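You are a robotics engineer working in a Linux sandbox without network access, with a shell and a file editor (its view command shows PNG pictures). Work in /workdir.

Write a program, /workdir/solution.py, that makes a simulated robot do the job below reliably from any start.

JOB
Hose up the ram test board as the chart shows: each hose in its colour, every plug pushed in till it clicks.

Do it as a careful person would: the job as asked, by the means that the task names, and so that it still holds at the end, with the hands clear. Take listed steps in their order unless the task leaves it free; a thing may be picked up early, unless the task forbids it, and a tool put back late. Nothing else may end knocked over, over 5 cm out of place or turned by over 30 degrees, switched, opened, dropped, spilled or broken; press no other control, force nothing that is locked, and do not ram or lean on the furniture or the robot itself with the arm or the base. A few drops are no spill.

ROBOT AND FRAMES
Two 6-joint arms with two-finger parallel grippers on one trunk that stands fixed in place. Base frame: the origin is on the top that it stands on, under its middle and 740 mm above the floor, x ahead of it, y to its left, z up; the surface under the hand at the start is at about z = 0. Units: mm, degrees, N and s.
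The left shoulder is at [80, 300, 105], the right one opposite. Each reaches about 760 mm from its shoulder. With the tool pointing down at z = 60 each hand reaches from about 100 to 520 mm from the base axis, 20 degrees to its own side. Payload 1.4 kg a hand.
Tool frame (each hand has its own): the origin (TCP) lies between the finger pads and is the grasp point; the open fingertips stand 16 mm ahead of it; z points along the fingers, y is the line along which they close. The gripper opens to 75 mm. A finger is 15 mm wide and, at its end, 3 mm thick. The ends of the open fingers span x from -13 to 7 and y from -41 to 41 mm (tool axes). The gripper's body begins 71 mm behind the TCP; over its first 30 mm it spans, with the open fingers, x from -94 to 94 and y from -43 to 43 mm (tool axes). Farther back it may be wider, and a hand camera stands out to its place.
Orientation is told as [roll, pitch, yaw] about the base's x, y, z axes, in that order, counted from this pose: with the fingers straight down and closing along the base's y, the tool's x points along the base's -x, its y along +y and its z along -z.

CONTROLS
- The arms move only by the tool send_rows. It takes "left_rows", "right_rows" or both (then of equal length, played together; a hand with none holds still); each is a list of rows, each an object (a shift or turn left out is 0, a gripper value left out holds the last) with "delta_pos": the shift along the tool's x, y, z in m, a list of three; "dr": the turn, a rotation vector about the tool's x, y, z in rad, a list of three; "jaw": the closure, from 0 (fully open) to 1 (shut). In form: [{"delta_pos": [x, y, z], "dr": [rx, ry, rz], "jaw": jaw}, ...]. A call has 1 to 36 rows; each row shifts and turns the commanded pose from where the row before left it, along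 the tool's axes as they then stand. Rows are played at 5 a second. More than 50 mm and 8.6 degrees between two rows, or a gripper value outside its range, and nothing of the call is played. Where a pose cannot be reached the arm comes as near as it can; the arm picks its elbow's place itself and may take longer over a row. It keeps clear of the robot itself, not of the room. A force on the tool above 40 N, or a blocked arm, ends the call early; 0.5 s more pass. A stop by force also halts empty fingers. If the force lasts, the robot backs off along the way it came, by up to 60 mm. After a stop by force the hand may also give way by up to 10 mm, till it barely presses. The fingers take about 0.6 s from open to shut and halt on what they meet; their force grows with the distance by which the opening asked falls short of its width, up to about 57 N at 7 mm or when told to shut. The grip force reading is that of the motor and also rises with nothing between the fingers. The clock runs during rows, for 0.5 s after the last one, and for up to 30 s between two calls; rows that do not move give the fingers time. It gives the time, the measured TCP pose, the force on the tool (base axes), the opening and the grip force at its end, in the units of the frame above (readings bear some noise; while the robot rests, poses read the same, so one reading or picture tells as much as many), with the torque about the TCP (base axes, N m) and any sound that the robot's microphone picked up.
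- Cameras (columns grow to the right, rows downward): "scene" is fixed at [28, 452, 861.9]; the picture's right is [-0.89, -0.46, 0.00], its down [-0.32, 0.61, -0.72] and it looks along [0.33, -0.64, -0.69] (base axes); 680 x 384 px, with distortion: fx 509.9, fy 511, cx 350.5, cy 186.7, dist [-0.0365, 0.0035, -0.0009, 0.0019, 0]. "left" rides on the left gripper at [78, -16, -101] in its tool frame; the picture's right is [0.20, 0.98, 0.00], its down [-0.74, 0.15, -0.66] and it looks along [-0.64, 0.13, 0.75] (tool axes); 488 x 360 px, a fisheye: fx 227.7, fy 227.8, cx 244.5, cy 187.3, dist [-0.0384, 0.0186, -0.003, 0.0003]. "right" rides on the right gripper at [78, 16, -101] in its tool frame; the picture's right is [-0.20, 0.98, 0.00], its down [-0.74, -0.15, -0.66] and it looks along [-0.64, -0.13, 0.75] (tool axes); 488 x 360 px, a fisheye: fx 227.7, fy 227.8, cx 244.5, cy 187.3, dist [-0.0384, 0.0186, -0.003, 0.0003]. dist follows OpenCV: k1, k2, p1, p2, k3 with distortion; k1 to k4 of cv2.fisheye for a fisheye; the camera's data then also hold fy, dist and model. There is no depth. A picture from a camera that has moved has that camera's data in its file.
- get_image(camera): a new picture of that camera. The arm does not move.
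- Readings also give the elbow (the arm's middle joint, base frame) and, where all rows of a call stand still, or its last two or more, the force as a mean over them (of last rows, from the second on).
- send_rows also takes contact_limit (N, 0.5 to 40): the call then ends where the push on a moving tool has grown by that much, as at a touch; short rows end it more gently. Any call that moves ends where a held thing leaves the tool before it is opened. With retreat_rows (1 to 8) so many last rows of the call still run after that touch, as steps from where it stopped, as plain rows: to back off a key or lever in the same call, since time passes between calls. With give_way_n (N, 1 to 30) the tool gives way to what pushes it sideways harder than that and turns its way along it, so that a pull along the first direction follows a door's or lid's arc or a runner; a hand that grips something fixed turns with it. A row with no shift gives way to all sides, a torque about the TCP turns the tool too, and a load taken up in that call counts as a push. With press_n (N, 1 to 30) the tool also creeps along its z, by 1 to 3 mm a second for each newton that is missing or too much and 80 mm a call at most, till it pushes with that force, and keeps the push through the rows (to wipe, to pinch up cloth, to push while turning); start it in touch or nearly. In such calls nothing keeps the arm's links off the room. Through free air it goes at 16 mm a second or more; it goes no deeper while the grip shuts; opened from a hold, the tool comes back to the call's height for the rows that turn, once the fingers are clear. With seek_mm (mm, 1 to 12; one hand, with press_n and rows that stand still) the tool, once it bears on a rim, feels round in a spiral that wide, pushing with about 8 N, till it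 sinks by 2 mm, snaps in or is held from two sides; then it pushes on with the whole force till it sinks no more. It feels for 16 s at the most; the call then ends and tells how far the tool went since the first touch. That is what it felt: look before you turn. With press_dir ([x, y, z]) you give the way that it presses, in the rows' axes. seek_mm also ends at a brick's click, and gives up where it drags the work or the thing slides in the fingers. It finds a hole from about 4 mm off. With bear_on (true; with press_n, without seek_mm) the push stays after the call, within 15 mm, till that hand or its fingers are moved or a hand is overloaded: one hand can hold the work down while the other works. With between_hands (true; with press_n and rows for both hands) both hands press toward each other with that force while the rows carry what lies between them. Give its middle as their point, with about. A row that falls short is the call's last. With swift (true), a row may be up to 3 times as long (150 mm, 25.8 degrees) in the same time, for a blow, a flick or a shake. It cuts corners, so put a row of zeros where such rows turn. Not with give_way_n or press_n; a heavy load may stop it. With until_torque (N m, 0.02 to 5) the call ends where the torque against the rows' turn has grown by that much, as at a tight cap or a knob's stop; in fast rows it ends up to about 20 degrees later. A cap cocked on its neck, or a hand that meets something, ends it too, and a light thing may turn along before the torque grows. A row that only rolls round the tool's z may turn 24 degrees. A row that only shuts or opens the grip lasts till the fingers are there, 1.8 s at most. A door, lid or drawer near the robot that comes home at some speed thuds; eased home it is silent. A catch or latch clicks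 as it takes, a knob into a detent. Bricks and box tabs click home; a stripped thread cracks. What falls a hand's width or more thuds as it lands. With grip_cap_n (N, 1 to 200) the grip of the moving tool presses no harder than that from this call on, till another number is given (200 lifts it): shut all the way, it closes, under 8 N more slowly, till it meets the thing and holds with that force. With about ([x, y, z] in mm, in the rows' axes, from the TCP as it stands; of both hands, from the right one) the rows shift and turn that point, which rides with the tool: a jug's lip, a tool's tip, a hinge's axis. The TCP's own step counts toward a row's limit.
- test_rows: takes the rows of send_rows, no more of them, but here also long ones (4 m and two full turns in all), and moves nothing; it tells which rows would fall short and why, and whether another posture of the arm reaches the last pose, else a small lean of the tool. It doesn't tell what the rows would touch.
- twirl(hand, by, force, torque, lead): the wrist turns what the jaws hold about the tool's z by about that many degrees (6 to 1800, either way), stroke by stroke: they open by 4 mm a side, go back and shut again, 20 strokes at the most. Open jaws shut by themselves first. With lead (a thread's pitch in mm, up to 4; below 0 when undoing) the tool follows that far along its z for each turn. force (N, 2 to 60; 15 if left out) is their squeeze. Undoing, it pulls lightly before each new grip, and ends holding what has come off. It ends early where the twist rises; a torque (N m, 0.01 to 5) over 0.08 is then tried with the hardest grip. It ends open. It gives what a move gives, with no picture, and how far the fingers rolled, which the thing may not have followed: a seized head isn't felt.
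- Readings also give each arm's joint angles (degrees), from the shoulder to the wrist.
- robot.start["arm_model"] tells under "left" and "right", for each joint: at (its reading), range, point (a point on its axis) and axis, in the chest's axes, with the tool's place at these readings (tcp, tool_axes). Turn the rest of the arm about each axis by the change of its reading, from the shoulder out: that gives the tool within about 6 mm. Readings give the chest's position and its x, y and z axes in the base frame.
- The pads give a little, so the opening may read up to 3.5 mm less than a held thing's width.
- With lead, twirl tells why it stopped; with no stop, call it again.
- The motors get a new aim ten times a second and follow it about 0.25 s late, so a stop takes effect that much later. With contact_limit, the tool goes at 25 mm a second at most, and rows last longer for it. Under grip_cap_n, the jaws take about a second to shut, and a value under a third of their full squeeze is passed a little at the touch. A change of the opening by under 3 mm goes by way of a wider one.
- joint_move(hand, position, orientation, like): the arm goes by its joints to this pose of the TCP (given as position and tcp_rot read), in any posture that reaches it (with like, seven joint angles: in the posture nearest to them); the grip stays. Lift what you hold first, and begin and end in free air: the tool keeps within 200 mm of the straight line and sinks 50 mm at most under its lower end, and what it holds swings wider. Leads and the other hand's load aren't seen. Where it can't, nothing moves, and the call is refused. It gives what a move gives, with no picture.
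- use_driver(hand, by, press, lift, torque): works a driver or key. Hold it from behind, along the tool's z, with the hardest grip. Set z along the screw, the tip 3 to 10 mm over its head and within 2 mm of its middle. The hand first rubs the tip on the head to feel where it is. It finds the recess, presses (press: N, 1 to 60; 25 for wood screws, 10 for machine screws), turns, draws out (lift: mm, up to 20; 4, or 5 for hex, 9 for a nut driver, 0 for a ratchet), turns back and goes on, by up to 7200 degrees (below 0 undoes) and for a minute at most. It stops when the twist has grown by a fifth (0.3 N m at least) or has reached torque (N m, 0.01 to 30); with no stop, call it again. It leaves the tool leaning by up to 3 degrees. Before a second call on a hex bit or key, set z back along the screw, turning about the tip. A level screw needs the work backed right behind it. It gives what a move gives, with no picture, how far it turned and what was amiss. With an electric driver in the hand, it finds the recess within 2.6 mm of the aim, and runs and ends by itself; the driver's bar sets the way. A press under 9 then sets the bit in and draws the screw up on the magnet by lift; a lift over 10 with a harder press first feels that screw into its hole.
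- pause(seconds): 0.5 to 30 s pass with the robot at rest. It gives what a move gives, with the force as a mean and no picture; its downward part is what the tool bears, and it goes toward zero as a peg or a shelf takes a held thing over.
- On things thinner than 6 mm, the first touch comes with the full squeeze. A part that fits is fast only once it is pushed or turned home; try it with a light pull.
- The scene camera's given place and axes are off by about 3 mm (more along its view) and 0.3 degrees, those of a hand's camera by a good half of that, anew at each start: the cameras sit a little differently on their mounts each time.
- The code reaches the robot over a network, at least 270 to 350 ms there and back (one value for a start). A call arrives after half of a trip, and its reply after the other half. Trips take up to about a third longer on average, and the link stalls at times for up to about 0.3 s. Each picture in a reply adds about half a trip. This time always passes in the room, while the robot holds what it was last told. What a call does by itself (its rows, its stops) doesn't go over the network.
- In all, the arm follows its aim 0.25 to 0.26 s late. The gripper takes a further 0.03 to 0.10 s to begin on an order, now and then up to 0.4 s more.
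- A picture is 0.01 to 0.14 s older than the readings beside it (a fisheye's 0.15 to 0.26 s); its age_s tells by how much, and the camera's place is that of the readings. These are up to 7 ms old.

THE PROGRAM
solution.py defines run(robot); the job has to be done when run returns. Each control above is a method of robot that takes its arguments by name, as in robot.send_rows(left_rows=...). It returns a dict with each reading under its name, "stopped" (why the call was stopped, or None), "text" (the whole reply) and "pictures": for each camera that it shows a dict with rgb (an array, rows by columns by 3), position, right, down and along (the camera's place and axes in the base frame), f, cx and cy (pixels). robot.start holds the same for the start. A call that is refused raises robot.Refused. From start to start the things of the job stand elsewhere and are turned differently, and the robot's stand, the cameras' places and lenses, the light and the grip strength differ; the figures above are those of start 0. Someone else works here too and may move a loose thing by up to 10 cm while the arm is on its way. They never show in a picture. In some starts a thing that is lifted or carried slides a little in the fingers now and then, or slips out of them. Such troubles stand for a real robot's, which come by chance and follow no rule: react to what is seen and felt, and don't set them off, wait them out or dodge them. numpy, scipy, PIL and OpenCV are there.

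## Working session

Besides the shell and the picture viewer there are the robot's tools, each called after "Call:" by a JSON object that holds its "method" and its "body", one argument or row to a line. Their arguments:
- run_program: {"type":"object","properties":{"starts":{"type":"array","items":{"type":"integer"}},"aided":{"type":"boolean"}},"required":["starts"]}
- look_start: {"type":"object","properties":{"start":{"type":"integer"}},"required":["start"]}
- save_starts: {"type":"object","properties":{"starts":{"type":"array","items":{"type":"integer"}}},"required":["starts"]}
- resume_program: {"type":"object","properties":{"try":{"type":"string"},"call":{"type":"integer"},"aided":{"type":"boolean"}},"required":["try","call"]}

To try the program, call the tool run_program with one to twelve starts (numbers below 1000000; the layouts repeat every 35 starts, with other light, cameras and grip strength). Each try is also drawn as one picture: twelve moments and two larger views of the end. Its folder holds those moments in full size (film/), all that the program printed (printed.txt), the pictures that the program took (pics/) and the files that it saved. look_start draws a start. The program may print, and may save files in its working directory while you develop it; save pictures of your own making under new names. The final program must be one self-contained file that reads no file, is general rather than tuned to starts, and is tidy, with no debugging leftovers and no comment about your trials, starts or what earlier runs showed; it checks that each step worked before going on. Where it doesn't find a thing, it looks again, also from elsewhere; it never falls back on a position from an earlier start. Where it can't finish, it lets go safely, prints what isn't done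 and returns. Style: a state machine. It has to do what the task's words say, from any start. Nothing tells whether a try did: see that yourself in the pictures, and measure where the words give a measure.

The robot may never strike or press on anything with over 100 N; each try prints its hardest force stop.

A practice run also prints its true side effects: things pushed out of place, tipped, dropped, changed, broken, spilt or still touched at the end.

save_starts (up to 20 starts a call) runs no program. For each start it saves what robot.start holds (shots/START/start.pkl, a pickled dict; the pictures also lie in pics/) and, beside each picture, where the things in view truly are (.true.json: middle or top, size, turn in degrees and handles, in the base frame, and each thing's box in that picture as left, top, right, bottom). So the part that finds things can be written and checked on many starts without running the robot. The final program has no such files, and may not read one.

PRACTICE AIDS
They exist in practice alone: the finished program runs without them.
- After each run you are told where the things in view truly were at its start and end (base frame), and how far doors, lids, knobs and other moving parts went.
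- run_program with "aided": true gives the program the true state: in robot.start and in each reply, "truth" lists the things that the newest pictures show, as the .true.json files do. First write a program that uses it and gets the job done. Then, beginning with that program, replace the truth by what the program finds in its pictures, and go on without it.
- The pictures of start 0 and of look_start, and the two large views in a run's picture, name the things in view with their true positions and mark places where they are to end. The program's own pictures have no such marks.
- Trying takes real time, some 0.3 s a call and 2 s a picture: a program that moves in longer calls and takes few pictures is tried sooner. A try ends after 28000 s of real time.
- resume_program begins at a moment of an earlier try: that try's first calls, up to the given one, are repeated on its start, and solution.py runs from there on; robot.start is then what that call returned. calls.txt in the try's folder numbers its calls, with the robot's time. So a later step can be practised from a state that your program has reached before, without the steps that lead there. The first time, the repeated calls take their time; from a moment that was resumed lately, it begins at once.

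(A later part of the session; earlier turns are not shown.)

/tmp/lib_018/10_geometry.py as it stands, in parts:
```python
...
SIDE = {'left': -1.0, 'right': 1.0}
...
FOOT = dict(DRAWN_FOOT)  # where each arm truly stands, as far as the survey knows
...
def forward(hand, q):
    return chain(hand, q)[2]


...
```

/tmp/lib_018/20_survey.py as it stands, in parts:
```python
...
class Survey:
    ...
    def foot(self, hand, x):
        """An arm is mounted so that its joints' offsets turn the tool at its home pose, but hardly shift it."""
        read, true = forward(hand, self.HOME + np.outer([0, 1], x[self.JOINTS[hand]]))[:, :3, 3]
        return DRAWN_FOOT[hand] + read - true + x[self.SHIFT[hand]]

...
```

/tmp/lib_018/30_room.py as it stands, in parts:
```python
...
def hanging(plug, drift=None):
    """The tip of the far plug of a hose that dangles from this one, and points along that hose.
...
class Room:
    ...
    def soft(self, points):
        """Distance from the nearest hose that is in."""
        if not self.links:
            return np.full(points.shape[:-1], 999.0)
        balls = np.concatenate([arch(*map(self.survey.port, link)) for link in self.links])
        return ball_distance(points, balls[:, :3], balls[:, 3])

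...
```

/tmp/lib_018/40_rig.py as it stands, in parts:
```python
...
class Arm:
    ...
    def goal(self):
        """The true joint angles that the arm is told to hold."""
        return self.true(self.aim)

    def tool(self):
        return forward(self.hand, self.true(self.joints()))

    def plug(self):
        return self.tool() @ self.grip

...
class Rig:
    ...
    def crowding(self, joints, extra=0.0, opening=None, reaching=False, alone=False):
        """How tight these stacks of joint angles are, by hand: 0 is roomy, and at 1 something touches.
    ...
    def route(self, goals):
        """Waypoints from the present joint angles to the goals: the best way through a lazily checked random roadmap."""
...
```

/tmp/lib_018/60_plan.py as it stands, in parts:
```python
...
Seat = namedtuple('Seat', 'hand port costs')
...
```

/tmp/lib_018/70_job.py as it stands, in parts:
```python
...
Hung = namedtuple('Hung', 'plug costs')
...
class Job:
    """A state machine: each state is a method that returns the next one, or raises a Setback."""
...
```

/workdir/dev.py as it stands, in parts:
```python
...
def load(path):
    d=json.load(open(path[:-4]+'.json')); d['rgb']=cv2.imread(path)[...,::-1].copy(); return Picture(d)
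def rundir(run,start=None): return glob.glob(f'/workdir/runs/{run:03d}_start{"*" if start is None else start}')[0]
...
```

View /workdir/runs/018_start72/film.png

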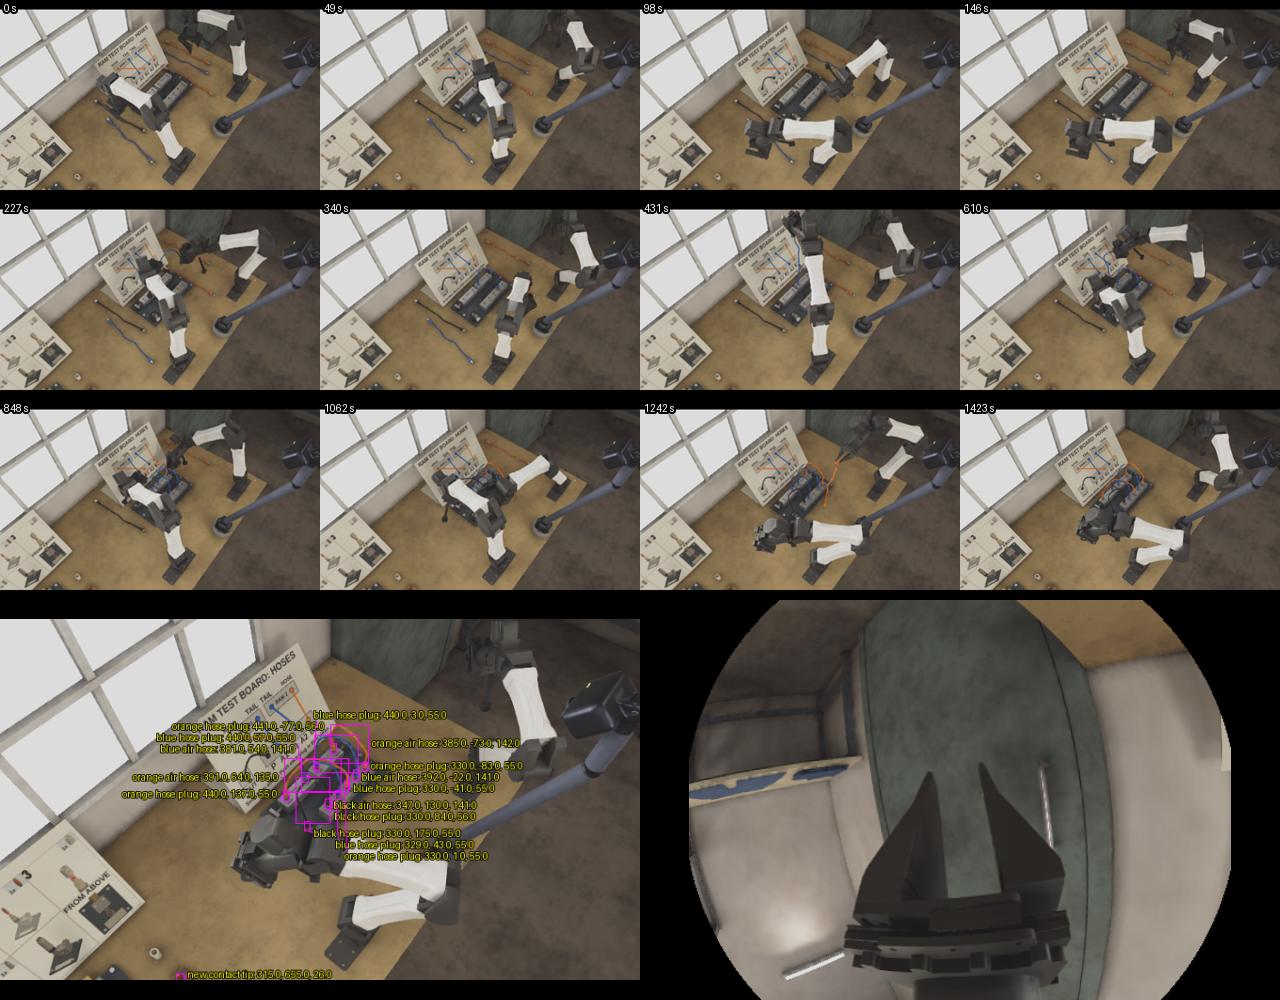

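```bash
cd /workdir && grep -v -E "exact|  held|inspect " runs/018_start98/log.txt | cut -c1-300 | sed -n 1,140p
```

```text
[0 0] STATE find_board ('black', 'OUT', 'P') [] 
[4 14] STATE calibrate ('black', 'OUT', 'P') [] 
[21 66] STATE calibrate ('black', 'OUT', 'P') [] 
[39 129] PLAN ['NOSE2', 'TAIL2', 'NOSE1', 'TAIL1', 'OUT'] ['right NOSE2 hd 55 c 2.1', 'left B2 hd -70 c 0.5']
[43 146] STATE pick ('orange', 'NOSE2', 'B2') [] 
[47 159]   found [  85.6 -548.8    9.2] off [1.1 0.6 1.7] hd 14 tilt 87 scores [0.9, 0.89] truth orang [-2.6 -0.2 -1.2] tilt 91 yaw -78.0
[52 177]   take right op 12.9 hd 12 slant 58 at [-5.6  0.   9.6] tipz -1.8 crowd 0.96
[54 188] STATE hand_over ('orange', 'NOSE2', 'B2') ['right'] 
[62 244]   found [248.5  69.9 106.9] off [-4.3  9.5  1.6] hd -10 tilt 7 scores [0.74, 0.86] truth orang [-1.5  2.1  1.1] tilt 5 yaw 130.0
[62 244]   approach cost 0.2 clear 9 bulge 1 slant 61 tight 0.00
[67 261]   take left op 15.1 hd -104 slant 61 at [-4.6  0.   7. ] tipz 100.7 crowd 0.63
[67 261]   twist 29 holder at [400.6  47.9 340.2] rise 19 hd -168
[67 261] STATE plug_first ('orange', 'NOSE2', 'B2') ['left', 'right'] 
[67 261]   wait at [118.6  67.6  64.5] axis [ 0.2 -0.   1. ] tension 0.00 hard 9@0 right [-28. -22. 146.  45.  33. -77.] tcp [ 284. -286.   62.] slack 29; left [ 44.  28.  90.  21.  24. -43.] tcp [ 311. -130.  124.] slack 22; crowd 0.00 hose 0.00 cramp -1.33
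[74 284]   PORT NOSE2 right hd 55 slant 58 hover [-0.5  0.2  6. ] lean [ 0.4 -0.1] op 12.9  truth [-1.3  0.8  1. ] z 69.0 tilt 3 | right [-28. -24. 143.  49.  33. -76.] tcp [ 284. -285.   78.] slack 31; crowd 0.00 hose 0.00 cramp -1.31
[75 292]    felt 9 [ 1.2  0.3 -2.4] lean [-0.2  0.1] op 12.9 
[76 297]    push 14 [ 1.6 -0.2 -7. ] lean [0.2 0.4] op 12.9 snap
[78 302] STATE plug_second ('orange', 'NOSE2', 'B2') ['left'] NOSE2
[85 322]   PORT B2 left hd -75 slant 61 hover [-0.5 -1.3  6.7] lean [0.5 0. ] op 15.0  truth [-3.2 -1.9  1.3] z 72.0 tilt 2 | hard 11@43 left [79. 33. 92. -6. 94.  2.] tcp [ 180. -276.   80.] slack 72; crowd 0.44 hose 0.00 cramp -1.30
[86 330]    felt 9 [ 1.7  0.1 -3.2] lean [-0.   0.1] op 15.0 
[87 335]    push 14 [ 2.  -0.6 -9.8] lean [0.2 0.3] op 15.0 snap
[89 339] PLAN ['TAIL2', 'TAIL1', 'NOSE1', 'OUT'] ['right TAIL2 hd 70 c 6.6', 'left A2 hd -65 c 1.4']
[89 339] STATE pick ('blue', 'TAIL2', 'A2') [] 
[93 356]   found [190.7 110.3   8.5] off [2.4 0.9 1. ] hd -2 tilt 78 scores [0.97, 0.96] truth blue  [-0.7 -0.3 -0.5] tilt 91 yaw -91.0
[98 376]   take left op 13.0 hd -2 slant 61 at [-5.2  0.  10.2] tipz -1.1 crowd 0.95
[100 385] STATE hand_over ('blue', 'TAIL2', 'A2') ['left'] 
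[106 413]   found [258.9  96.  105.1] off [-14.4  30.    5.5] hd -106 tilt 4 scores [0.85, 0.9] truth blue  [-1.9 -2.   2.9] tilt 3 yaw 13.0
[106 413]   approach cost 0.3 clear 7 bulge 13 slant 61 tight 0.00
[111 430]   take right op 14.3 hd 90 slant 61 at [-6.2  0.   8.5] tipz 97.8 crowd 0.71
[111 430]   twist 38 holder at [167.1 -33.5 342.5] rise 20 hd 57
[111 430] STATE plug_first ('blue', 'TAIL2', 'A2') ['left', 'right'] 
[111 430]   wait at [132.   65.6  63.1] axis [0.1 0.1 1. ] tension 0.00 hard 8@0 soft -38@39 right [ -8. -17. 144.  39.  30. -75.] tcp [ 288. -207.   61.] slack 28; left [ 81.   9. 110.  36. 153.  72.] tcp [248. -48. 124.] slack 25; crowd 0.72 hose 0.00 cramp -1.87
[119 460]   PORT TAIL2 right hd 75 slant 61 hover [1.  0.  7.7] lean [-1.   0.2] op 13.5  truth [0.1 1.2 3.3] z 73.0 tilt 1 | hard 12@43 soft -46@39 right [ -8. -18. 142.  44.  30. -76.] tcp [ 287. -209.   72.] slack 28; crowd 0.74 hose 0.00 cramp -2.21
[120 469]    felt 9 [ 0.1 -2.5 -1.3] lean [-0.8  0.9] op 13.3 
[122 474]    push 14 [ 0.3 -0.  -6.1] lean [-0.3  0.2] op 13.1  truth [-0.4  1.   4.1] z 60.0 tilt 1
[123 482]    push 18 [  0.2  -0.2 -10. ] lean [-0.1  0.1] op 13.1 snap
[125 487] STATE plug_second ('blue', 'TAIL2', 'A2') ['left'] TAIL2
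[126 493]    call send_rows  {'heard': 'pop'}
[133 514]   PORT A2 left hd -66 slant 61 hover [ 0.3 -1.4  7.7] lean [0.3 0.2] op 13.0  truth [-3.7 -2.9  1.3] z 73.0 tilt 3 | left [ 82.  25. 105. -10. 104.   8.] tcp [ 179. -232.   81.] slack 70; crowd 0.12 hose 0.00 cramp -2.52
[134 522]    felt 9 [ 2.9 -0.2 -3.4] lean [-0.2  0.1] op 13.0 
[135 527]    push 14 [  2.7  -0.4 -10.3] lean [0.4 0.2] op 13.0 snap
[137 531] STATE check ('blue', 'TAIL1', 'A1') [] 
[139 538]    port NOSE2 BARE
[141 542]    port A1 free but not seen so
[144 552]    port NOSE2 BARE
[146 559]    port NOSE2 BARE
[146 559]   SETBACK check the orange hose has come out line [1756] []
[146 559] STATE unplug ('orange', 'NOSE2', 'B2') [] B2
[146 559] PLAN ['NOSE1', 'OUT', 'NOSE2', 'TAIL1'] ['right NOSE1 hd 10 c 2.7', 'left B1 hd -35 c 2.2']
[151 585]   found [ 180.4 -283.    54.8] off [-0.8  0.  -1.2] hd -6 tilt 3 scores [0.96, 0.86] truth orang [-0.4 -1.   1.2] tilt 2 yaw 158.0
[151 585]   approach cost 21.9 clear -11 bulge 34 slant 55 tight 0.73
[158 613]   take left op 14.8 hd -81 slant 54 at [-7.8  0.   8.7] tipz 46.9 crowd 0.66
[159 617]    call send_rows  {'heard': 'pop, pop'}
[160 621]    call send_rows  {'left hand out of reach, approached as far as the arm can': 'row 10 (row 10: the arm would meet the other arm; short by 6.0 mm and 1.0 degrees)', 'heard': 'pop'}
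[160 621]    CUT left [ 84.  19.  65.  39.  94. -21.] tcp [ 147. -218.  274.] slack 45; crowd 0.90 hose 0.46 cramp -2.96 path [[77.0, 33.0, 68.0, 24.0, 85.0, -0.0], [84.0, 20.0, 65.0, 38.0, 95.0, -23.0], [88.0, 11.0, 63.0, 47.0, 101.0, -38.0], [83.0, 14.0, 59.0, 47.0, 108.0, -57.0]] other [-38.8 -28
[160 621]   SETBACK unplug a move was cut short line [1730, 1511, 1087, 1963, 968] ['hoist', 'travel', 'play', 'play']
[160 621] STATE hand_over ('orange', 'NOSE1', 'B1') ['left'] 
[161 621]    REFUSED joint_move it found no way there; nothing moved
[161 621]    sync left [0. 0. 0. 0. 0. 0.] 0.0
[169 666]   found [173.9  38.7 140.1] off [-56.  -46.4  42.1] hd 49 tilt 36 scores [0.89, 0.9] truth orang [-1.9  0.3  0.9] tilt 30 yaw 48.0
[169 666]   approach cost 1.0 clear 16 bulge 67 slant 61 tight 0.02
[171 672]   take right op 45.0 hd -263 
[171 672]   SETBACK hand_over the orange plug has moved line [1585, 1897, 1458] ['take', 'take']
[171 672] STATE hand_over ('orange', 'NOSE1', 'B1') ['left'] 
[178 708]   found [176.1  47.7 125.1] off [-55.8 -47.1  43. ] hd 53 tilt 37 scores [0.85, 0.84] truth orang [-1.1  0.3  0.9] tilt 30 yaw 50.0
[178 708]   approach cost 1.0 clear 17 bulge 72 slant 61 tight 0.09
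[186 731]   take right op 40.1 hd -259 
[186 731]   SETBACK hand_over the fingers did not shut on the plug alone line [1585, 1897, 1469] ['take', 'take']
[186 731] STATE hand_over ('orange', 'NOSE1', 'B1') ['left'] 
[193 767]   found [235.2  62.8 129.9] off [-70.4 -18.8  43.2] hd 27 tilt 37 scores [0.84, 0.88] truth orang [-1.2  0.2  2.1] tilt 31 yaw 26.0
[193 767]   approach cost 1.0 clear 17 bulge 73 slant 61 tight 0.00
[201 789]   take right op 40.3 hd 71 
[201 789]   SETBACK hand_over the fingers did not shut on the plug alone line [1585, 1897, 1469] ['take', 'take']
[201 789] STATE hand_over ('orange', 'NOSE1', 'B1') ['left'] 
[208 822]   found [177.5  86.9 180.3] off [-68.1  34.3  71.9] hd -1 tilt 34 scores [0.83, 0.64] truth orang [-1.5 -2.9  1.7] tilt 29 yaw 11.0
[208 822]   approach cost 1.5 clear 16 bulge 45 slant 61 tight 0.00
[215 844]   take right op 14.8 hd 60 slant 61 at [-5.5  0.   7.6] tipz 173.7 crowd 0.48
[215 844]   twist 153 holder at [ 99.3  25.4 324.7] rise 37 hd 28
[215 844] STATE plug_first ('orange', 'NOSE1', 'B1') ['left', 'right'] 
[215 844]   wait at [132.4  49.9 121.1] axis [-0.  -0.3  1. ] tension 0.00 hard 6@43 right [ 67. -12. 146.   1. 137.  36.] tcp [282. -64.  61.] slack 29; hard 10@0 left [ 37.  16.  78.  51.  75. -29.] tcp [409.  11. 184.] slack 37; crowd 0.37 hose 0.00 cramp -2.37
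[224 877]   PORT NOSE1 right hd 10 slant 61 hover [0.1 0.5 7.4] lean [-0.4  0.2] op 14.7  truth [ 2.8 -0.3  2.6] z 72.0 tilt 8 | hard 11@43 right [ 67. -14. 143.   7. 137.  37.] tcp [280. -64.  77.] slack 32; crowd 0.00 hose 0.00 cramp -2.70
[225 885]    felt 9 [-5.7  0.2 -5. ] lean [0.7 1. ] op 14.7 
[226 890]    push 14 [-6.4  1.6 -9. ] lean [ 0.3 -0.5] op 14.4 snap
[228 894] STATE plug_second ('orange', 'NOSE1', 'B1') ['left'] NOSE1
[237 928]   PORT B1 left hd -34 slant 54 hover [1.4 1.4 4.9] lean [-0.4 -1.2] op 13.3  truth [3.  0.5 1.1] z 70.0 tilt 6 | soft 15@29 left [ 89.  25.  94.  21. 131.  38.] tcp [ 163. -187.   86.] slack 47; crowd 0.30 hose 0.00 cramp -2.31
[238 936]    felt 9 [ 0.8  0.1 -0.9] lean [-0.8 -0.8] op 13.3 
[240 941]    push 14 [ 1.7  0.6 -0.3] lean [-1.3 -0.7] op 13.3  truth [ 1.9 -0.7  1.3] z 65.0 tilt 7
[242 950]    push 18 [ 2.6 -0.3 -0.3] lean [-2.2 -2.4] op 13.2  truth [ 1.9 -0.1  1.3] z 65.0 tilt 9
[247 962]   PORT B1 left hd -33 slant 54 hover [2.2 1.7 6.2] lean [-1.3 -2.2] op 13.2  truth [2.5 0.7 0.9] z 71.0 tilt 8 | soft 13@29 left [ 88.  25.  95.  21. 131.  38.] tcp [ 166. -185.   87.] slack 47; crowd 0.32 hose 0.00 cramp -2.48
[249 979]    felt 11 [-0.1  0.6 -1.1] lean [-1.2 -2.2] op 13.2 
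[251 984]    push 14 [2.3 1.6 0.1] lean [-1.7 -1.6] op 13.2  truth [ 1.5 -1.4  0.9] z 65.0 tilt 8
[253 992]    push 18 [ 1.6 -0.6 -0.6] lean [-2.8 -3.1] op 13.2  truth [3.1 0.5 1.7] z 65.0 tilt 10
[258 1004]   PORT B1 left hd -33 slant 54 hover [-1.8  0.9  7.1] lean [ 5.  -3.6] op 13.2  truth [ 3.1 -0.   0. ] z 71.0 tilt 8 | soft 1@29 left [ 86.  27.  87.  32. 125.  40.] tcp [ 168. -183.   88.] slack 53; crowd 0.47 hose 0.00 cramp -2.86
[260 1021]    felt 13 [-5.  -1.  -2.8] lean [ 5.7 -3.1] op 13.2 
[261 1026]    push 14 [-5.6 -1.7 -8.2] lean [ 5.4 -2.2] op 13.2 snap
[263 1030] STATE check ('black', 'OUT', 'P') [] 
[265 1035]    port A2 BARE
[270 1049]    port TAIL2 BARE
[272 1055]    port A2 BARE
[272 1055]   SETBACK check the blue hose has come out line [1756] []
[272 1055] PLAN ['OUT', 'TAIL1', 'TAIL2', 'NOSE2'] ['left OUT hd -95 c 0.0', 'right P hd 10 c 3.7']
[272 1055] STATE pick ('black', 'OUT', 'P') [] 
[277 1077]   found [10.3 95.7  9.5] off [2.9 1.7 2. ] hd -2 tilt 85 scores [0.84, 0.79] truth black [-0.3  0.3 -2.5] tilt 92 yaw -96.0
[284 1102]   take left op 14.9 hd -7 slant 64 at [-3.2  0.  12.8] tipz -0.1 crowd 0.00
[286 1110] STATE hand_over ('black', 'OUT', 'P') ['left'] 
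[292 1140]   found [237.5  33.8  89.7] off [  6.2 -21.4  15.7] hd 73 tilt 5 scores [0.94, 0.95] truth black [-1.5  0.2  1.3] tilt 4 yaw 90.0
[292 1140]   approach cost 1.6 clear 4 bulge 23 slant 58 tight 0.00
[299 1166]   take right op 14.9 hd 28 slant 58 at [-4.2  0.   6.9] tipz 83.1 crowd 0.66
[299 1166]   twist 104 holder at [318.4 172.7 320.2] rise 17 hd -140
[299 1166] STATE plug_first ('black', 'OUT', 'P') ['left', 'right'] 
[299 1166]   wait at [ 95.5 -42.6  70.9] axis [-0.4 -0.1  0.9] tension 0.00 hard 13@0 left [ 47.  -0. 134.  16.  31. -56.] tcp [188. -14.  67.] slack 29; right [101. -24. 123.  60. 124.  39.] tcp [ 94. -81. 135.] slack 28; crowd 0.00 hose 0.00 cramp -1.68
[306 1187]   PORT OUT left hd -120 slant 64 hover [-0.4  2.9  6.8] lean [ 2.6 -2.1] op 14.8  truth [-0.7 -1.4  1.2] z 72.0 tilt 6 | left [ 46.  -5. 133.  23.  30. -57.] tcp [184.  -4.  86.] slack 28; crowd 0.00 hose 0.00 cramp -2.28
[307 1196]    felt 9 [-1.2  3.7 -1. ] lean [ 2.6 -2.4] op 14.8 
[309 1201]    push 14 [-0.7  3.8 -0.8] lean [ 1.1 -1.5] op 14.8  truth [-1.7 -1.4  1.8] z 65.0 tilt 4
[311 1210]    push 18 [-0.5  4.8 -0.8] lean [ 1.4 -2.1] op 14.8  truth [-1.7 -0.8  1.8] z 65.0 tilt 5
[316 1222]   PORT OUT left hd -120 slant 64 hover [-1.   1.4  5.5] lean [ 2.7 -2. ] op 14.8  truth [-1.4 -1.9  1.6] z 71.0 tilt 6 | left [ 46.  -5. 133.  22.  30. -57.] tcp [183.  -4.  84.] slack 28; crowd 0.00 hose 0.00 cramp -2.28
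[318 1238]    felt 11 [ 1.5  1.4 -2.6] lean [ 2.1 -2.1] op 14.6 
[319 1243]    push 14 [ 1.6  1.4 -9.7] lean [ 1.9 -1.7] op 14.6 snap
[321 1247] STATE plug_second ('black', 'OUT', 'P') ['right'] OUT
[328 1273]   PORT P right hd 10 slant 58 hover [-0.3 -0.1  6.5] lean [0.2 0.4] op 14.9  truth [ 0.9  0.7 -0.5] z 70.0 tilt 1 | soft 9@29 right [ 93. -25. 143.  51. 147.  77.] tcp [ 174. -115.   81.] slack 31; crowd 0.38 hose 0.00 cramp -1.64
[329 1282]    felt 9 [-2.7 -0.3 -4.1] lean [1.1 0.6] op 14.9 
[330 1287]    push 14 [-2.9  0.6 -8.2] lean [0.6 0.4] op 14.9 snap
[332 1291] PLAN ['TAIL1', 'TAIL2', 'NOSE2'] ['right TAIL1 hd 75 c 6.0', 'left A1 hd -15 c 3.5']
[343 1344] STATE pick ('blue', 'TAIL1', 'A1') [] 
[347 1359]   found [ 275.5 -465.5    4.8] off [ 0.3  0.2 -2.7] hd 159 tilt 85 scores [0.99, 1.0] truth blue  [-1.5 -0.5  3.2] tilt 88 yaw -112.0
[352 1378]   take right op 12.1 hd -21 slant -88 at [-4.1  0.   9.8] tipz 0.5 crowd 0.62
[354 1386] STATE hand_over ('blue', 'TAIL1', 'A1') ['right'] 
[363 1426]   found [287.4  70.4 101.6] off [-18.5 -37.2  -3.7] hd 25 tilt 1 scores [0.86, 0.79] truth blue  [-2.4  0.6  1.4] tilt 3 yaw 7.0
[363 1426]   approach cost 0.2 clear 9 bulge 17 slant 61 tight 0.00
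[370 1449]   take left op 14.4 hd -96 slant 60 at [-4.8  0.   6.2] tipz 94.8 crowd 0.69
[370 1449]   twist 0 holder at [413.8  56.5 398.7] rise -24 hd 172
[370 1449] STATE let_go ('blue', 'TAIL1', 'A1') ['left', 'right'] 
[376 1483] PLAN ['TAIL1', 'TAIL2', 'NOSE2'] ['right TAIL1 hd 75 c 6.0', 'left A1 hd -15 c 3.5']
[376 1483] STATE hand_over ('blue', 'TAIL1', 'A1') ['left'] 
[376 1483]    tight way hand_over 18/45 ends 0.54 0.00 right [118. -34. 113.  74. 135. -42.] tcp [ 118. -104.  260.] slack 14; crowd 0.76 hose 0.76 cramp -0.51
[387 1547]   found [274.6  -2.6 222.1] off [-15.8 -79.6  82.8] hd -180 tilt 43 scores [0.77, 0.74] truth blue  [ -6.6 -14.4   4.9] tilt 40 yaw 21.0
[387 1547]   approach cost 0.7 clear 8 bulge 51 slant 55 tight 0.23
[396 1572]   take right op 40.3 hd -225 
[396 1572]   SETBACK hand_over the fingers did not shut on the plug alone line [1585, 1897, 1469] ['take', 'take']
[396 1572] STATE hand_over ('blue', 'TAIL1', 'A1') ['left'] 
```

```bash
cd /workdir && grep -v -E "exact" runs/018_start83/log.txt | cut -c1-260 | awk -F'[][ ]' '$2>=100 && $2<=225 || $2>=360 && $2<=420'; cat q34.py
```

```text
[105 391] STATE pick ('blue', 'TAIL1', 'A1') [] 
[105 391]   inspect left [469.3 358.5   7.5] hd -173
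[109 413]   found [470.8 360.5   6.1] off [ 1.5  2.  -1.4] hd -176 tilt 94 scores [0.92, 0.96] truth blue  [ 0.2 -0.5  1.9] tilt 91 yaw -84.0
[114 430]   take left op 12.3 hd 6 slant -88 at [-4.   0.  10.6] tipz 1.7 crowd 0.63
[116 438] STATE hand_over ('blue', 'TAIL1', 'A1') ['left'] 
[119 457]   inspect right [ 368.7 -254.7   76.1] hd 0
[123 477]    tight way hand_over 23/60 ends 0.05 0.00 right [ 72. -24.  98.  47. 131.  74.] tcp [242. -20. 350.] slack 41; crowd 0.95 hose -0.00 cramp -2.48
[130 526]   lost; truth [([330, -41, 55], -76, 1), ([429, -8, 159], -176, 58), ([430, -182, 367], -116, 117), ([441, 3, 56], -21, 2)]
[130 526]   SETBACK hand_over the blue plug is not where it was expected line [1576, 1883, 1443] ['inspect', 'inspect']
[130 526] STATE hand_over ('blue', 'TAIL1', 'A1') ['left'] 
[133 550]   inspect right [ 389.6 -220.1   84.9] hd 0
[141 582]   lost; truth [([330, -41, 55], -76, 1), ([428, -1, 162], -148, 59), ([431, -113, 359], -46, 93), ([441, 3, 56], -21, 2)]
[141 582]   SETBACK hand_over the blue plug is not where it was expected line [1576, 1883, 1443] ['inspect', 'inspect']
[141 582] STATE hand_over ('blue', 'TAIL1', 'A1') ['left'] 
[144 605]   inspect right [ 360.1 -196.1   62.2] hd 0
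[152 641]   lost; truth [([330, -41, 55], -76, 1), ([420, -100, 335], -56, 93), ([428, -1, 162], -147, 59), ([441, 3, 56], -21, 2)]
[152 641]   SETBACK hand_over the blue plug is not where it was expected line [1576, 1883, 1443] ['inspect', 'inspect']
[152 641] STATE hand_over ('blue', 'TAIL1', 'A1') ['left'] 
[155 660]   inspect right [ 332.3 -232.7   61.8] hd 0
[163 694]   lost; truth [([330, -41, 55], -76, 2), ([401, -178, 357], -125, 123), ([438, -1, 162], 167, 66), ([441, 3, 56], -21, 2)]
[163 694]   SETBACK hand_over the blue plug is not where it was expected line [1576, 1883, 1443] ['inspect', 'inspect']
[163 694] STATE hand_over ('blue', 'TAIL1', 'A1') ['left'] 
[166 717]   inspect right [ 422.1 -206.7   74.2] hd 0
[174 741]   lost; truth [([330, -41, 55], -76, 2), ([438, -1, 162], 168, 66), ([441, 3, 56], -21, 2), ([471, -137, 375], -121, 127)]
[174 741]   SETBACK hand_over the blue plug is not where it was expected line [1576, 1883, 1443] ['inspect', 'inspect']
[174 741] STATE hand_over ('blue', 'TAIL1', 'A1') ['left'] 
[177 758]   inspect right [ 408.3 -213.8   82.8] hd 0
[185 786]   lost; truth [([330, -41, 55], -76, 2), ([441, 3, 56], -21, 2), ([444, 7, 139], -175, 48), ([462, -162, 390], -146, 139)]
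[185 786]   SETBACK hand_over the blue plug is not where it was expected line [1576, 1883, 1443] ['inspect', 'inspect']
[185 786] STATE hand_over ('blue', 'TAIL1', 'A1') ['left'] 
[188 805]   inspect right [ 392.  -230.5   85.8] hd 0
[192 815]   found [ 372.5 -195.2   74.2] off [-19.5  35.3 -11.6] hd -0 tilt 5 scores [0.93, 0.73] truth blue  [1.5 0.2 0.8] tilt 4 yaw -155.0
[192 815]   held [ 479.9 -167.7  390.6] x_z -0.14 rise -35 drift [ -5.9 -40.7 -11.5]
[192 815]   approach cost 0.2 clear 7 bulge 6 slant 61 tight 0.00
[197 832]   take right op 14.8 hd 75 slant 61 at [-5.1  0.   6.8] tipz 67.8 crowd 0.66
[197 832]   twist 0 holder at [ 481.  -167.3  390.3] rise -35 hd -164
[197 832] STATE let_go ('blue', 'TAIL1', 'A1') ['left', 'right'] 
[201 852] PLAN ['TAIL1', 'NOSE2', 'OUT', 'NOSE1'] ['left TAIL1 hd -75 c 0.6', 'right A1 hd -5 c 0.0']
[201 852] STATE hand_over ('blue', 'TAIL1', 'A1') ['right'] 
[204 873]   inspect left [247.1 116.9  63.3] hd 0
[208 889]   found [248.7  75.2  69.5] off [  1.5 -41.7   6.2] hd -79 tilt 5 scores [0.89, 0.89] truth blue  [0.3 0.8 0.5] tilt 2 yaw 7.0
[208 889]   held [133.1  27.2 253.4] x_z -0.21 rise 57 drift [-25.1 -30.7   6.3]
[208 889]   approach cost 0.8 clear 5 bulge 18 slant 61 tight 0.00
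[215 915]   take left op 15.0 hd -114 slant 61 at [-7.8  0.   7.7] tipz 62.1 crowd 0.44
[215 915]   twist 16 holder at [132.7  27.1 253.9] rise 57 hd 14
[215 915] STATE plug_first ('blue', 'TAIL1', 'A1') ['left', 'right'] 
[215 915]   wait at [168.2 -48.9  53.5] axis [-0.1  0.5  0.9] tension 0.00 hard 6@0 left [ 18.  14. 120.   1.  43. -37.] tcp [437.  67.  59.] slack 41; right [25. 11. 98. 39. 85. -3.] tcp [ 442. -117.  115.] slack 49; crowd 0.00 hose 0.00 cramp -2.96
[223 941]   PORT TAIL1 left hd -75 slant 61 hover [0.1 0.2 6.6] lean [0.6 0.1] op 15.0  truth [-2.8 -0.2  1.4] z 70.0 tilt 2 | hard 15@43 left [ 19.  12. 118.   5.  44. -36.] tcp [436.  65.  77.] slack 42; crowd 0.00 hose 0.00 cramp -3.22
[224 950]    felt 9 [ 0.8  0.6 -2.9] lean [0.4 0.1] op 15.0 
[225 955]    push 14 [ 1.2  0.8 -8.6] lean [0.6 0. ] op 15.0 snap
[366 1518]   PORT OUT left hd -75 slant 64 hover [-0.3  0.5  6.6] lean [ 0.4 -0.1] op 15.0  truth [-1.2 -0.9  0.4] z 71.0 tilt 5 | left [ -4. -12. 140.  30.  28. -65.] tcp [326. 186.  81.] slack 26; crowd 0.00 hose 0.00 cramp -1.98
[367 1527]    felt 9 [ 1.3  1.8 -2.8] lean [ 0.1 -0.6] op 15.0 
[368 1532]    push 14 [ 1.6  1.6 -8.3] lean [0.2 0.2] op 15.0 snap
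[370 1536] PLAN ['NOSE1'] ['right B1 hd -5 c 2.7', 'left NOSE1 hd -85 c 0.1']
[379 1597] STATE pick ('orange', 'NOSE1', 'B1') [] 
[379 1597]   inspect right [ 461.8 -173.8    7.5] hd -154
[383 1631]   found [ 476.4 -161.1    4.1] off [14.6 12.6 -3.4] hd -165 tilt 95 scores [0.87, 0.9] truth orang [1.6 0.1 2.9] tilt 91 yaw -165.0
[383 1631]   SETBACK pick the plug cannot be reached line [1480] []
[385 1645] STATE pick ('orange', 'NOSE1', 'B1') [] 
[385 1645]   inspect right [ 475.2 -162.2    7.5] hd -164
[389 1672]   found [ 475.6 -161.2    4.2] off [ 0.4  1.1 -3.3] hd -165 tilt 91 scores [0.92, 0.95] truth orang [2.4 0.2 2.8] tilt 91 yaw -165.0
[396 1697]   take right op 4.5 hd 16 slant -72 at [-76.4   0.   32.4] tipz -2.0 crowd 1.20
[399 1711] STATE hand_over ('orange', 'NOSE1', 'B1') ['right'] 
[401 1727]   inspect left [160.2  13.1  85.5] hd 0
[407 1750]   found [ 80.  -27.1 149. ] off [-80.2 -40.2  63.4] hd 9 tilt 12 scores [0.5, 0.75] truth orang [-1.   0.1 -4. ] tilt 10 yaw 119.0
[407 1750]   held [286.6   6.1 371.9] x_z -0.64 rise -11 drift [79.8 49.3 63.1]
[407 1750]   approach cost 0.2 clear 13 bulge 14 slant 61 tight 0.00
[413 1770]   take left op 14.4 hd -136 slant 61 at [-5.7  0.   7.5] tipz 141.8 crowd 0.34
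[413 1770]   twist 0 holder at [286.6   6.1 371.9] rise -11 hd -170
[413 1770] STATE let_go ('orange', 'NOSE1', 'B1') ['left', 'right'] 
[418 1798] PLAN ['NOSE1'] ['right B1 hd -5 c 2.7', 'left NOSE1 hd -85 c 0.1']
[418 1798] STATE hand_over ('orange', 'NOSE1', 'B1') ['left'] 
from dev import *
run=int(sys.argv[1]); ims=[]
for a in sys.argv[2:]:
    s,ns=a.split(':'); d=rundir(run,int(s))
    fs=sorted(glob.glob(d+'/pics/*.png'),key=lambda f:int(os.path.basename(f).split('_')[0]))[3:]
    by=dict(zip([int(l.split()[0]) for l in open(d+'/calls.txt') if 'get_image' in l],fs))
    for n in map(int,ns.split(',')):
        k=min(by,key=lambda m:abs(m-n)); ims.append(label(cv2.imread(by[k])[...,::-1].copy(),f'{s}:{k}'))
sheet(ims,3)
```

```bash
cd /workdir && sed -n 113,122p runs/018_start83/calls.txt | cut -c1-300; ls runs/018_start83/film | head -30; cat dev.py | head -60
```

```text
113 428.4 s send_rows
114 430.0 s send_rows
115 432.1 s send_rows
116 437.5 s send_rows
117 444.1 s send_rows
118 449.3 s send_rows
119 457.1 s pause
120 462.1 s send_rows
121 462.4 s get_image
122 477.0 s send_rows
00_0s.png
01_52s.png
02_124s.png
03_202s.png
04_287s.png
05_413s.png
06_660s.png
07_927s.png
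08_1153s.png
09_1361s.png
10_1712s.png
11_1909s.png
import json,glob,os,pickle,sys
for f in sorted(glob.glob('/workdir/lib/*.py')): exec(compile(open(f).read(),f,'exec'))
np.set_printoptions(precision=2,suppress=True,linewidth=200)
def load(path):
    d=json.load(open(path[:-4]+'.json')); d['rgb']=cv2.imread(path)[...,::-1].copy(); return Picture(d)
def rundir(run,start=None): return glob.glob(f'/workdir/runs/{run:03d}_start{"*" if start is None else start}')[0]
def pic(run,start,n):
    return load([f for f in glob.glob(rundir(run,start)+'/pics/*.png') if int(os.path.basename(f).split('_')[0])==n][0])
def save(im,name='a',s=1):
    im=np.clip(im,0,255).astype(np.uint8)
    if s!=1: im=cv2.resize(im,None,fx=s,fy=s,interpolation=cv2.INTER_CUBIC)
    cv2.imwrite(f'/workdir/view/{name}.png',im[...,::-1] if im.ndim==3 else im)
BOARDS={**{k:(230,-120) for k in(7,34)},28:(228,-166),29:(242,-22),8:(284,-169),26:(284,-169),0:(385,-270),30:(385,-270),6:(385,-215),33:(385,-215),18:(340,-226),**{k:(383,-70) for k in(4,21,24,32)},31:(380,-120),**{k:(338,-122) for k in(16,17,25)},1:(336,-166)}
def board_of(s): return BOARDS.get(s%35,(385,30))
def shots(run,start,tag=None):
    d=rundir(run,start); out=[]; woods={h:[] for h in SIDE}
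    fs=sorted(glob.glob(d+'/pics/*.png'),key=lambda f:int(os.path.basename(f).split('_')[0]))[3:]
    by=dict(zip([int(l.split()[0]) for l in open(d+'/calls.txt') if 'get_image' in l],fs))
    for n,a in pickle.load(open(d+'/pics.pkl','rb')).items():
        f=by[n]
        p=Picture.__new__(Picture); p.__dict__.update(a); p.n=n; p.rgb=cv2.imread(f)[...,::-1].copy(); out.append(p)
        w=wood_colour(p.rgb); woods[p.hand]+=[w] if w is not None else []; p.gain=WOOD/np.median(woods[p.hand] or [WOOD],0)
    out=[p for p in out if not tag or p.tag.startswith(tag)]
    for p in out: p.shares=shares(p.rgb*p.gain)
    return out

def draw(im,p,plug,col=(0,255,0),k=1,off=(0,0)):
    a=plug[:3,2]; side=unit(np.cross(a,p.T[:3,3]-plug[:3,3]))
    prof=[(0,2.2),(10,2.2),(10,7.2),(22,7.2),(22,6.5),(38,6.5),(42,3),(65,3)]; pts=[along(plug,s)+u*side for s,u in prof]+[along(plug,s)-u*side for s,u in prof[::-1]]
    cv2.polylines(im,[(((p.project(np.array(pts))-off+.5)*k-.5)*16).astype(np.int32)],True,col,1,cv2.LINE_AA,4)
def crop(p,plug,half=30,k=4,more=()):
    c=p.project(along(plug,30)).round().astype(int); im=cv2.getRectSubPix(p.rgb,(2*half+1,2*half+1),tuple(map(float,c))); im=cv2.resize(im,None,fx=k,fy=k,interpolation=cv2.INTER_CUBIC)
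    draw(im,p,plug,k=k,off=c-half)
    for m in more: draw(im,p,m,(255,0,255),k=k,off=c-half)
    return im
def sheet(ims,cols,name='a'):
    ims=list(ims)+[ims[0]*0]*(-len(ims)%cols); save(np.vstack([np.hstack(ims[i:i+cols]) for i in range(0,len(ims),cols)]),name)
def label(im,t): cv2.putText(im,t,(3,14),0,.45,(255,255,0),1,cv2.LINE_AA); return im

def room_of(p):
    S=Survey(p.mounts); S.x=p.x; R=Room(S); R.board_found(); return R
def to_truth(p,s): return np.eye(4)
```

```bash
cd /workdir && cat > snap.py <<'E'
from dev import *
class Rb:
    class Refused(Exception): pass
    start=pickle.load(open('/workdir/shots/0/start.pkl','rb'))
def snap(run,start,n):
    name,D,t,truth=pickle.load(open(f'{rundir(run,start)}/snap_{n}.pkl','rb')); job=Job(Rb)
    for k,o in dict(job=job,rig=job.rig,survey=job.survey,room=job.room,left=job.arms['left'],right=job.arms['right']).items(): o.__dict__.update(D[k])
    job.seats=job.seats and [Seat(*s) for s in job.seats]; job.hung=job.hung and Hung(*job.hung)
    FOOT.update({h:job.survey.foot(h,job.survey.x) for h in SIDE}); job.truth=truth
    return job
E
cat > q47.py <<'E'
from snap import *
job=snap(18,83,116); rig=job.rig; a=job.arms['left']; print(a.goal(), a.tool()[:3,3], a.plug()[:3,3], hanging(a.plug())[0], job.room.links)
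g=snap(18,83,130).arms['left'].goal(); print(g)
for k in range(3):
  way=rig.route({'left':g})
  for x,y in zip(way,way[1:]):
    for q in np.linspace(x['left'],y['left'],8):
        P=forward('left',q)@a.grip; tip,h=hanging(P); print(P[:3,3].round(),tip.round(),job.room.soft(h).min().round(),rig.crowding({'left':q}).round(2))
  print()
E
python3 q47.py
```

```text
[ 19.85  -4.85  63.    77.36 129.65 -11.03] [375.94 306.17 372.64] [407.35 297.81 385.52] [338.37 364.89  50.6 ] [('TAIL2', 'A2')]
[49.87 25.23 55.18 24.15 87.86 62.12]
[403. 300. 392.] [336. 368.  57.] 352.0 0.0
[425. 275. 402.] [367. 331.  54.] 315.0 0.0
[444. 249. 414.] [400. 287.  56.] 269.0 0.0
[460. 223. 429.] [434. 236.  63.] 219.0 0.09
[474. 197. 447.] [463. 184.  77.] 171.0 0.09
[484. 171. 466.] [486. 132. 103.] 127.0 0.0
[491. 145. 488.] [503.  79. 131.] 90.0 0.02
[494. 120. 511.] [509.  40. 164.] 74.0 0.23
[494. 120. 511.] [509.  40. 164.] 74.0 0.23
[500.  77. 495.] [502.  -9. 152.] 56.0 0.18
[502.  33. 478.] [491. -57. 138.] 65.0 0.12
[500. -11. 460.] [ 474. -103.  124.] 89.0 0.06
[493. -54. 441.] [ 453. -146.  109.] 116.0 0.01
[482. -96. 420.] [ 428. -187.   93.] 144.0 0.0
[ 467. -137.  399.] [ 399. -226.   76.] 174.0 0.0
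[ 448. -176.  377.] [ 367. -261.   59.] 204.0 0.0

[403. 300. 392.] [336. 368.  57.] 352.0 0.0
[415. 284. 407.] [356. 348.  65.] 334.0 0.0
[426. 267. 422.] [375. 328.  73.] 312.0 0.0
[436. 251. 438.] [393. 307.  83.] 290.0 0.0
[443. 234. 454.] [413. 279.  95.] 261.0 0.0
[450. 217. 471.] [431. 251. 107.] 234.0 0.0
[454. 200. 489.] [448. 222. 121.] 206.0 0.0
[457. 184. 506.] [462. 192. 136.] 179.0 0.0
[457. 184. 506.] [462. 192. 136.] 179.0 0.0
[476. 131. 491.] [479. 114. 122.] 108.0 0.0
[488.  77. 474.] [484.  35. 111.] 46.0 0.0
[493.  23. 457.] [476. -42. 100.] 44.0 0.0
[491. -31. 438.] [ 460. -105.   90.] 81.0 0.0
[482. -82. 418.] [ 436. -162.   81.] 123.0 0.0
[ 468. -131.  398.] [ 404. -215.   70.] 164.0 0.0
[ 448. -176.  377.] [ 367. -261.   59.] 204.0 0.0

[403. 300. 392.] [336. 368.  57.] 352.0 0.0
[420. 283. 402.] [359. 345.  59.] 331.0 0.0
[436. 266. 412.] [381. 322.  63.] 305.0 0.0
[451. 248. 424.] [403. 297.  68.] 278.0 0.0
[464. 230. 436.] [427. 266.  76.] 248.0 0.0
[477. 212. 449.] [449. 236.  84.] 219.0 0.0
[488. 194. 463.] [470. 205.  94.] 192.0 0.0
[497. 177. 478.] [488. 174. 106.] 166.0 0.0
[497. 177. 478.] [488. 174. 106.] 166.0 0.0
[509. 126. 466.] [497. 100.  99.] 104.0 0.0
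[515.  74. 453.] [496.  27.  92.] 53.0 0.0
[514.  21. 439.] [484. -44.  85.] 51.0 0.0
[507. -31. 425.] [ 466. -104.   79.] 83.0 0.02
[493. -81. 409.] [ 440. -161.   73.] 122.0 0.13
[ 473. -130.  393.] [ 407. -213.   66.] 162.0 0.0
[ 448. -176.  377.] [ 367. -261.   59.] 204.0 0.0
```

```bash
cd /workdir && grep -v -E "exact" runs/018_start86/log.txt | cut -c1-330 | awk -F'[][ ]' '$2>=235'
```

```text
[236 915]    push 14 [ 0.5 -0.1 -0.3] lean [-0.7  0. ] op 13.5  truth [-0.6 -0.7  0.3] z 64.0 tilt 8
[237 924]    push 18 [ 3.2  0.4 -8.8] lean [-0.5 -0.7] op 13.5 snap
[239 927] PLAN ['NOSE1'] ['right B1 hd -10 c 2.9', 'left NOSE1 hd -105 c 0.0']
[255 1008]   SETBACK search no orange plug is to be seen within reach line [1407] []
[255 1008] PLAN ['NOSE1'] ['right B1 hd -10 c 2.9', 'left NOSE1 hd -105 c 0.0']
[271 1083]   SETBACK search no orange plug is to be seen within reach line [1407] []
[271 1083] PLAN ['NOSE1'] ['right B1 hd -10 c 2.9', 'left NOSE1 hd -105 c 0.0']
[289 1151]   SETBACK search no orange plug is to be seen within reach line [1407] []
[289 1151] PLAN ['NOSE1'] ['right B1 hd -10 c 2.9', 'left NOSE1 hd -105 c 0.0']
[311 1229]   SETBACK search no orange plug is to be seen within reach line [1407] []
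[311 1229] PLAN ['NOSE1'] ['right B1 hd -10 c 2.9', 'left NOSE1 hd -105 c 0.0']
[328 1301]   SETBACK search no orange plug is to be seen within reach line [1407] []
[328 1301] PLAN ['NOSE1'] ['right B1 hd -10 c 2.9', 'left NOSE1 hd -105 c 0.0']
[349 1373] STATE pick ('orange', 'NOSE1', 'B1') [] 
[350 1378]   inspect right [ 168.3 -343.3    7.5] hd 15
[354 1392]   found [ 161.7 -340.3    8.2] off [-6.6  3.   0.7] hd -1 tilt 94 scores [0.91, 0.91] truth orang [ 0.3 -0.7 -1.2] tilt 91 yaw -92.0
[354 1392]   SETBACK pick the plug cannot be reached line [1480] []
[358 1404]   SETBACK search no orange plug is to be seen within reach line [1407] []
[358 1404] PLAN ['NOSE1'] ['right B1 hd -10 c 2.9', 'left NOSE1 hd -105 c 0.0']
[377 1462] STATE pick ('orange', 'NOSE1', 'B1') [] 
[378 1476]   inspect right [ 164.1 -344.2    7.5] hd 11
[382 1490]   found [ 161.7 -340.6    8.1] off [-2.4  3.5  0.6] hd -1 tilt 93 scores [0.93, 0.93] truth orang [ 0.3 -0.4 -1.1] tilt 91 yaw -92.0
[382 1490]   SETBACK pick the plug cannot be reached line [1480] []
[386 1503]   SETBACK search no orange plug is to be seen within reach line [1407] []
[386 1503] PLAN ['NOSE1'] ['right B1 hd -10 c 2.9', 'left NOSE1 hd -105 c 0.0']
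[403 1577]    call send_rows  {'right hand out of reach, approached as far as the arm can': "row 17 (row 17: the arm would meet the robot's body; short by 15.0 mm and 4.0 degrees)"}
[403 1577]    CUT right [113.  -3.  40.  58.  90. -29.] tcp [-39.  22. 540.] slack 20; crowd 0.90 hose 0.00 cramp -1.27 path [[84.0, 20.0, 74.0, 76.0, 86.0, -21.0], [94.0, 10.0, 55.0, 68.0, 86.0, -33.0], [104.0, 2.0, 38.0, 61.0, 86.0, -44.0], [121.0, -7.0, 40.0, 55.0, 94.0, -13.0], [137.0, -17.0, 42.0, 48.0, 102.0, 20.0]] other 
[403 1577]   SETBACK search a move was cut short line [1408, 1353, 1124, 1087, 1963, 968] ['look_around', 'view', 'travel', 'play', 'play']
[404 1582]    sync right [-0.1 -0.1  0.3 -0.1 -0.1  0. ] 5.4
[408 1599]   SETBACK search no orange plug is to be seen within reach line [1407] []
[408 1599] PLAN ['NOSE1'] ['right B1 hd -10 c 2.9', 'left NOSE1 hd -105 c 0.0']
[425 1665] STATE pick ('orange', 'NOSE1', 'B1') [] 
[426 1672]   inspect right [ 487.7 -356.7    7.5] hd 177
[430 1687]   found [ 492.7 -351.2    0.7] off [ 5.   5.5 -6.8] hd 178 tilt 89 scores [0.91, 0.95] truth orang [ 1.3 -0.8  6.3] tilt 91 yaw -91.0
[435 1707]   take right op 4.3 hd -3 slant -56 at [-40.5   0.   33.2] tipz -4.9 crowd 3.07
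[437 1717] STATE hand_over ('orange', 'NOSE1', 'B1') ['right'] 
[440 1736]   inspect left [329.5 225.1  92.3] hd 0
[444 1753]   found [288.4 190.6 138.5] off [-41.2 -34.5  46.2] hd 58 tilt 12 scores [0.8, 0.52] truth orang [ 2.6 -5.6 -1.5] tilt 8 yaw 160.0
[444 1753]   held [474.6 215.6 336.7] x_z -0.24 rise 13 drift [38.1 43.7 47.3]
[444 1753]   approach cost 0.2 clear 16 bulge 40 slant 61 tight 0.00
[450 1773]   take left op 13.1 hd -62 slant 61 at [-3.8  0.   7.9] tipz 132.1 crowd 0.27
[450 1773]   twist 0 holder at [474.6 216.1 335.7] rise 13 hd -168
[450 1773] STATE let_go ('orange', 'NOSE1', 'B1') ['left', 'right'] 
[454 1795] PLAN ['NOSE1'] ['right B1 hd -10 c 2.9', 'left NOSE1 hd -105 c 0.0']
[454 1795] STATE hand_over ('orange', 'NOSE1', 'B1') ['left'] 
[458 1823]   inspect right [136.4 -58.5 126.1] hd 0
[462 1837]   found [147.7 -58.9 113.8] off [ 11.3  -0.3 -12.3] hd 82 tilt 16 scores [0.83, 0.68] truth orang [-0.7 -0.1  1.2] tilt 5 yaw 158.0
[462 1837]   held [228.   57.6 352.1] x_z -0.43 rise 31 drift [ -1.2  12.2 -12.1]
[462 1837]   approach cost 1.1 clear 5 bulge 13 slant 61 tight 0.00
[468 1862]   take right op 15.0 hd 42 slant 61 at [-4.   0.   7.4] tipz 109.7 crowd 0.88
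[468 1862]   twist 74 holder at [227.7  57.8 352.6] rise 31 hd -144
[468 1862] STATE plug_first ('orange', 'NOSE1', 'B1') ['left', 'right'] 
[468 1862]   wait at [165.5 107.1  56.5] axis [-0.2 -0.4  0.9] tension 0.00 hard 10@15 soft -4@14 right [ 67. -19. 147.  30. 148.  64.] tcp [ 271. -147.   64.] slack 28; soft 3@38 left [ 40.  36.  66.  39.  68. -46.] tcp [454. -73. 121.] slack 46; crowd 0.52 hose 0.00 cramp -2.30
[476 1889]   PORT B1 right hd -10 slant 61 hover [-0.1 -0.8  6.7] lean [0.3 0.6] op 15.0  truth [-0.5 -0.3  2.3] z 73.0 tilt 3 | soft -3@10 right [ 67. -21. 144.  35. 148.  64.] tcp [ 272. -147.   80.] slack 30; crowd 0.51 hose 0.00 cramp -2.45
[477 1898]    felt 9 [-1.6 -0.6 -4.9] lean [0.9 0.2] op 15.0 
[478 1903] END left 1 real 3128 cpu 407
```

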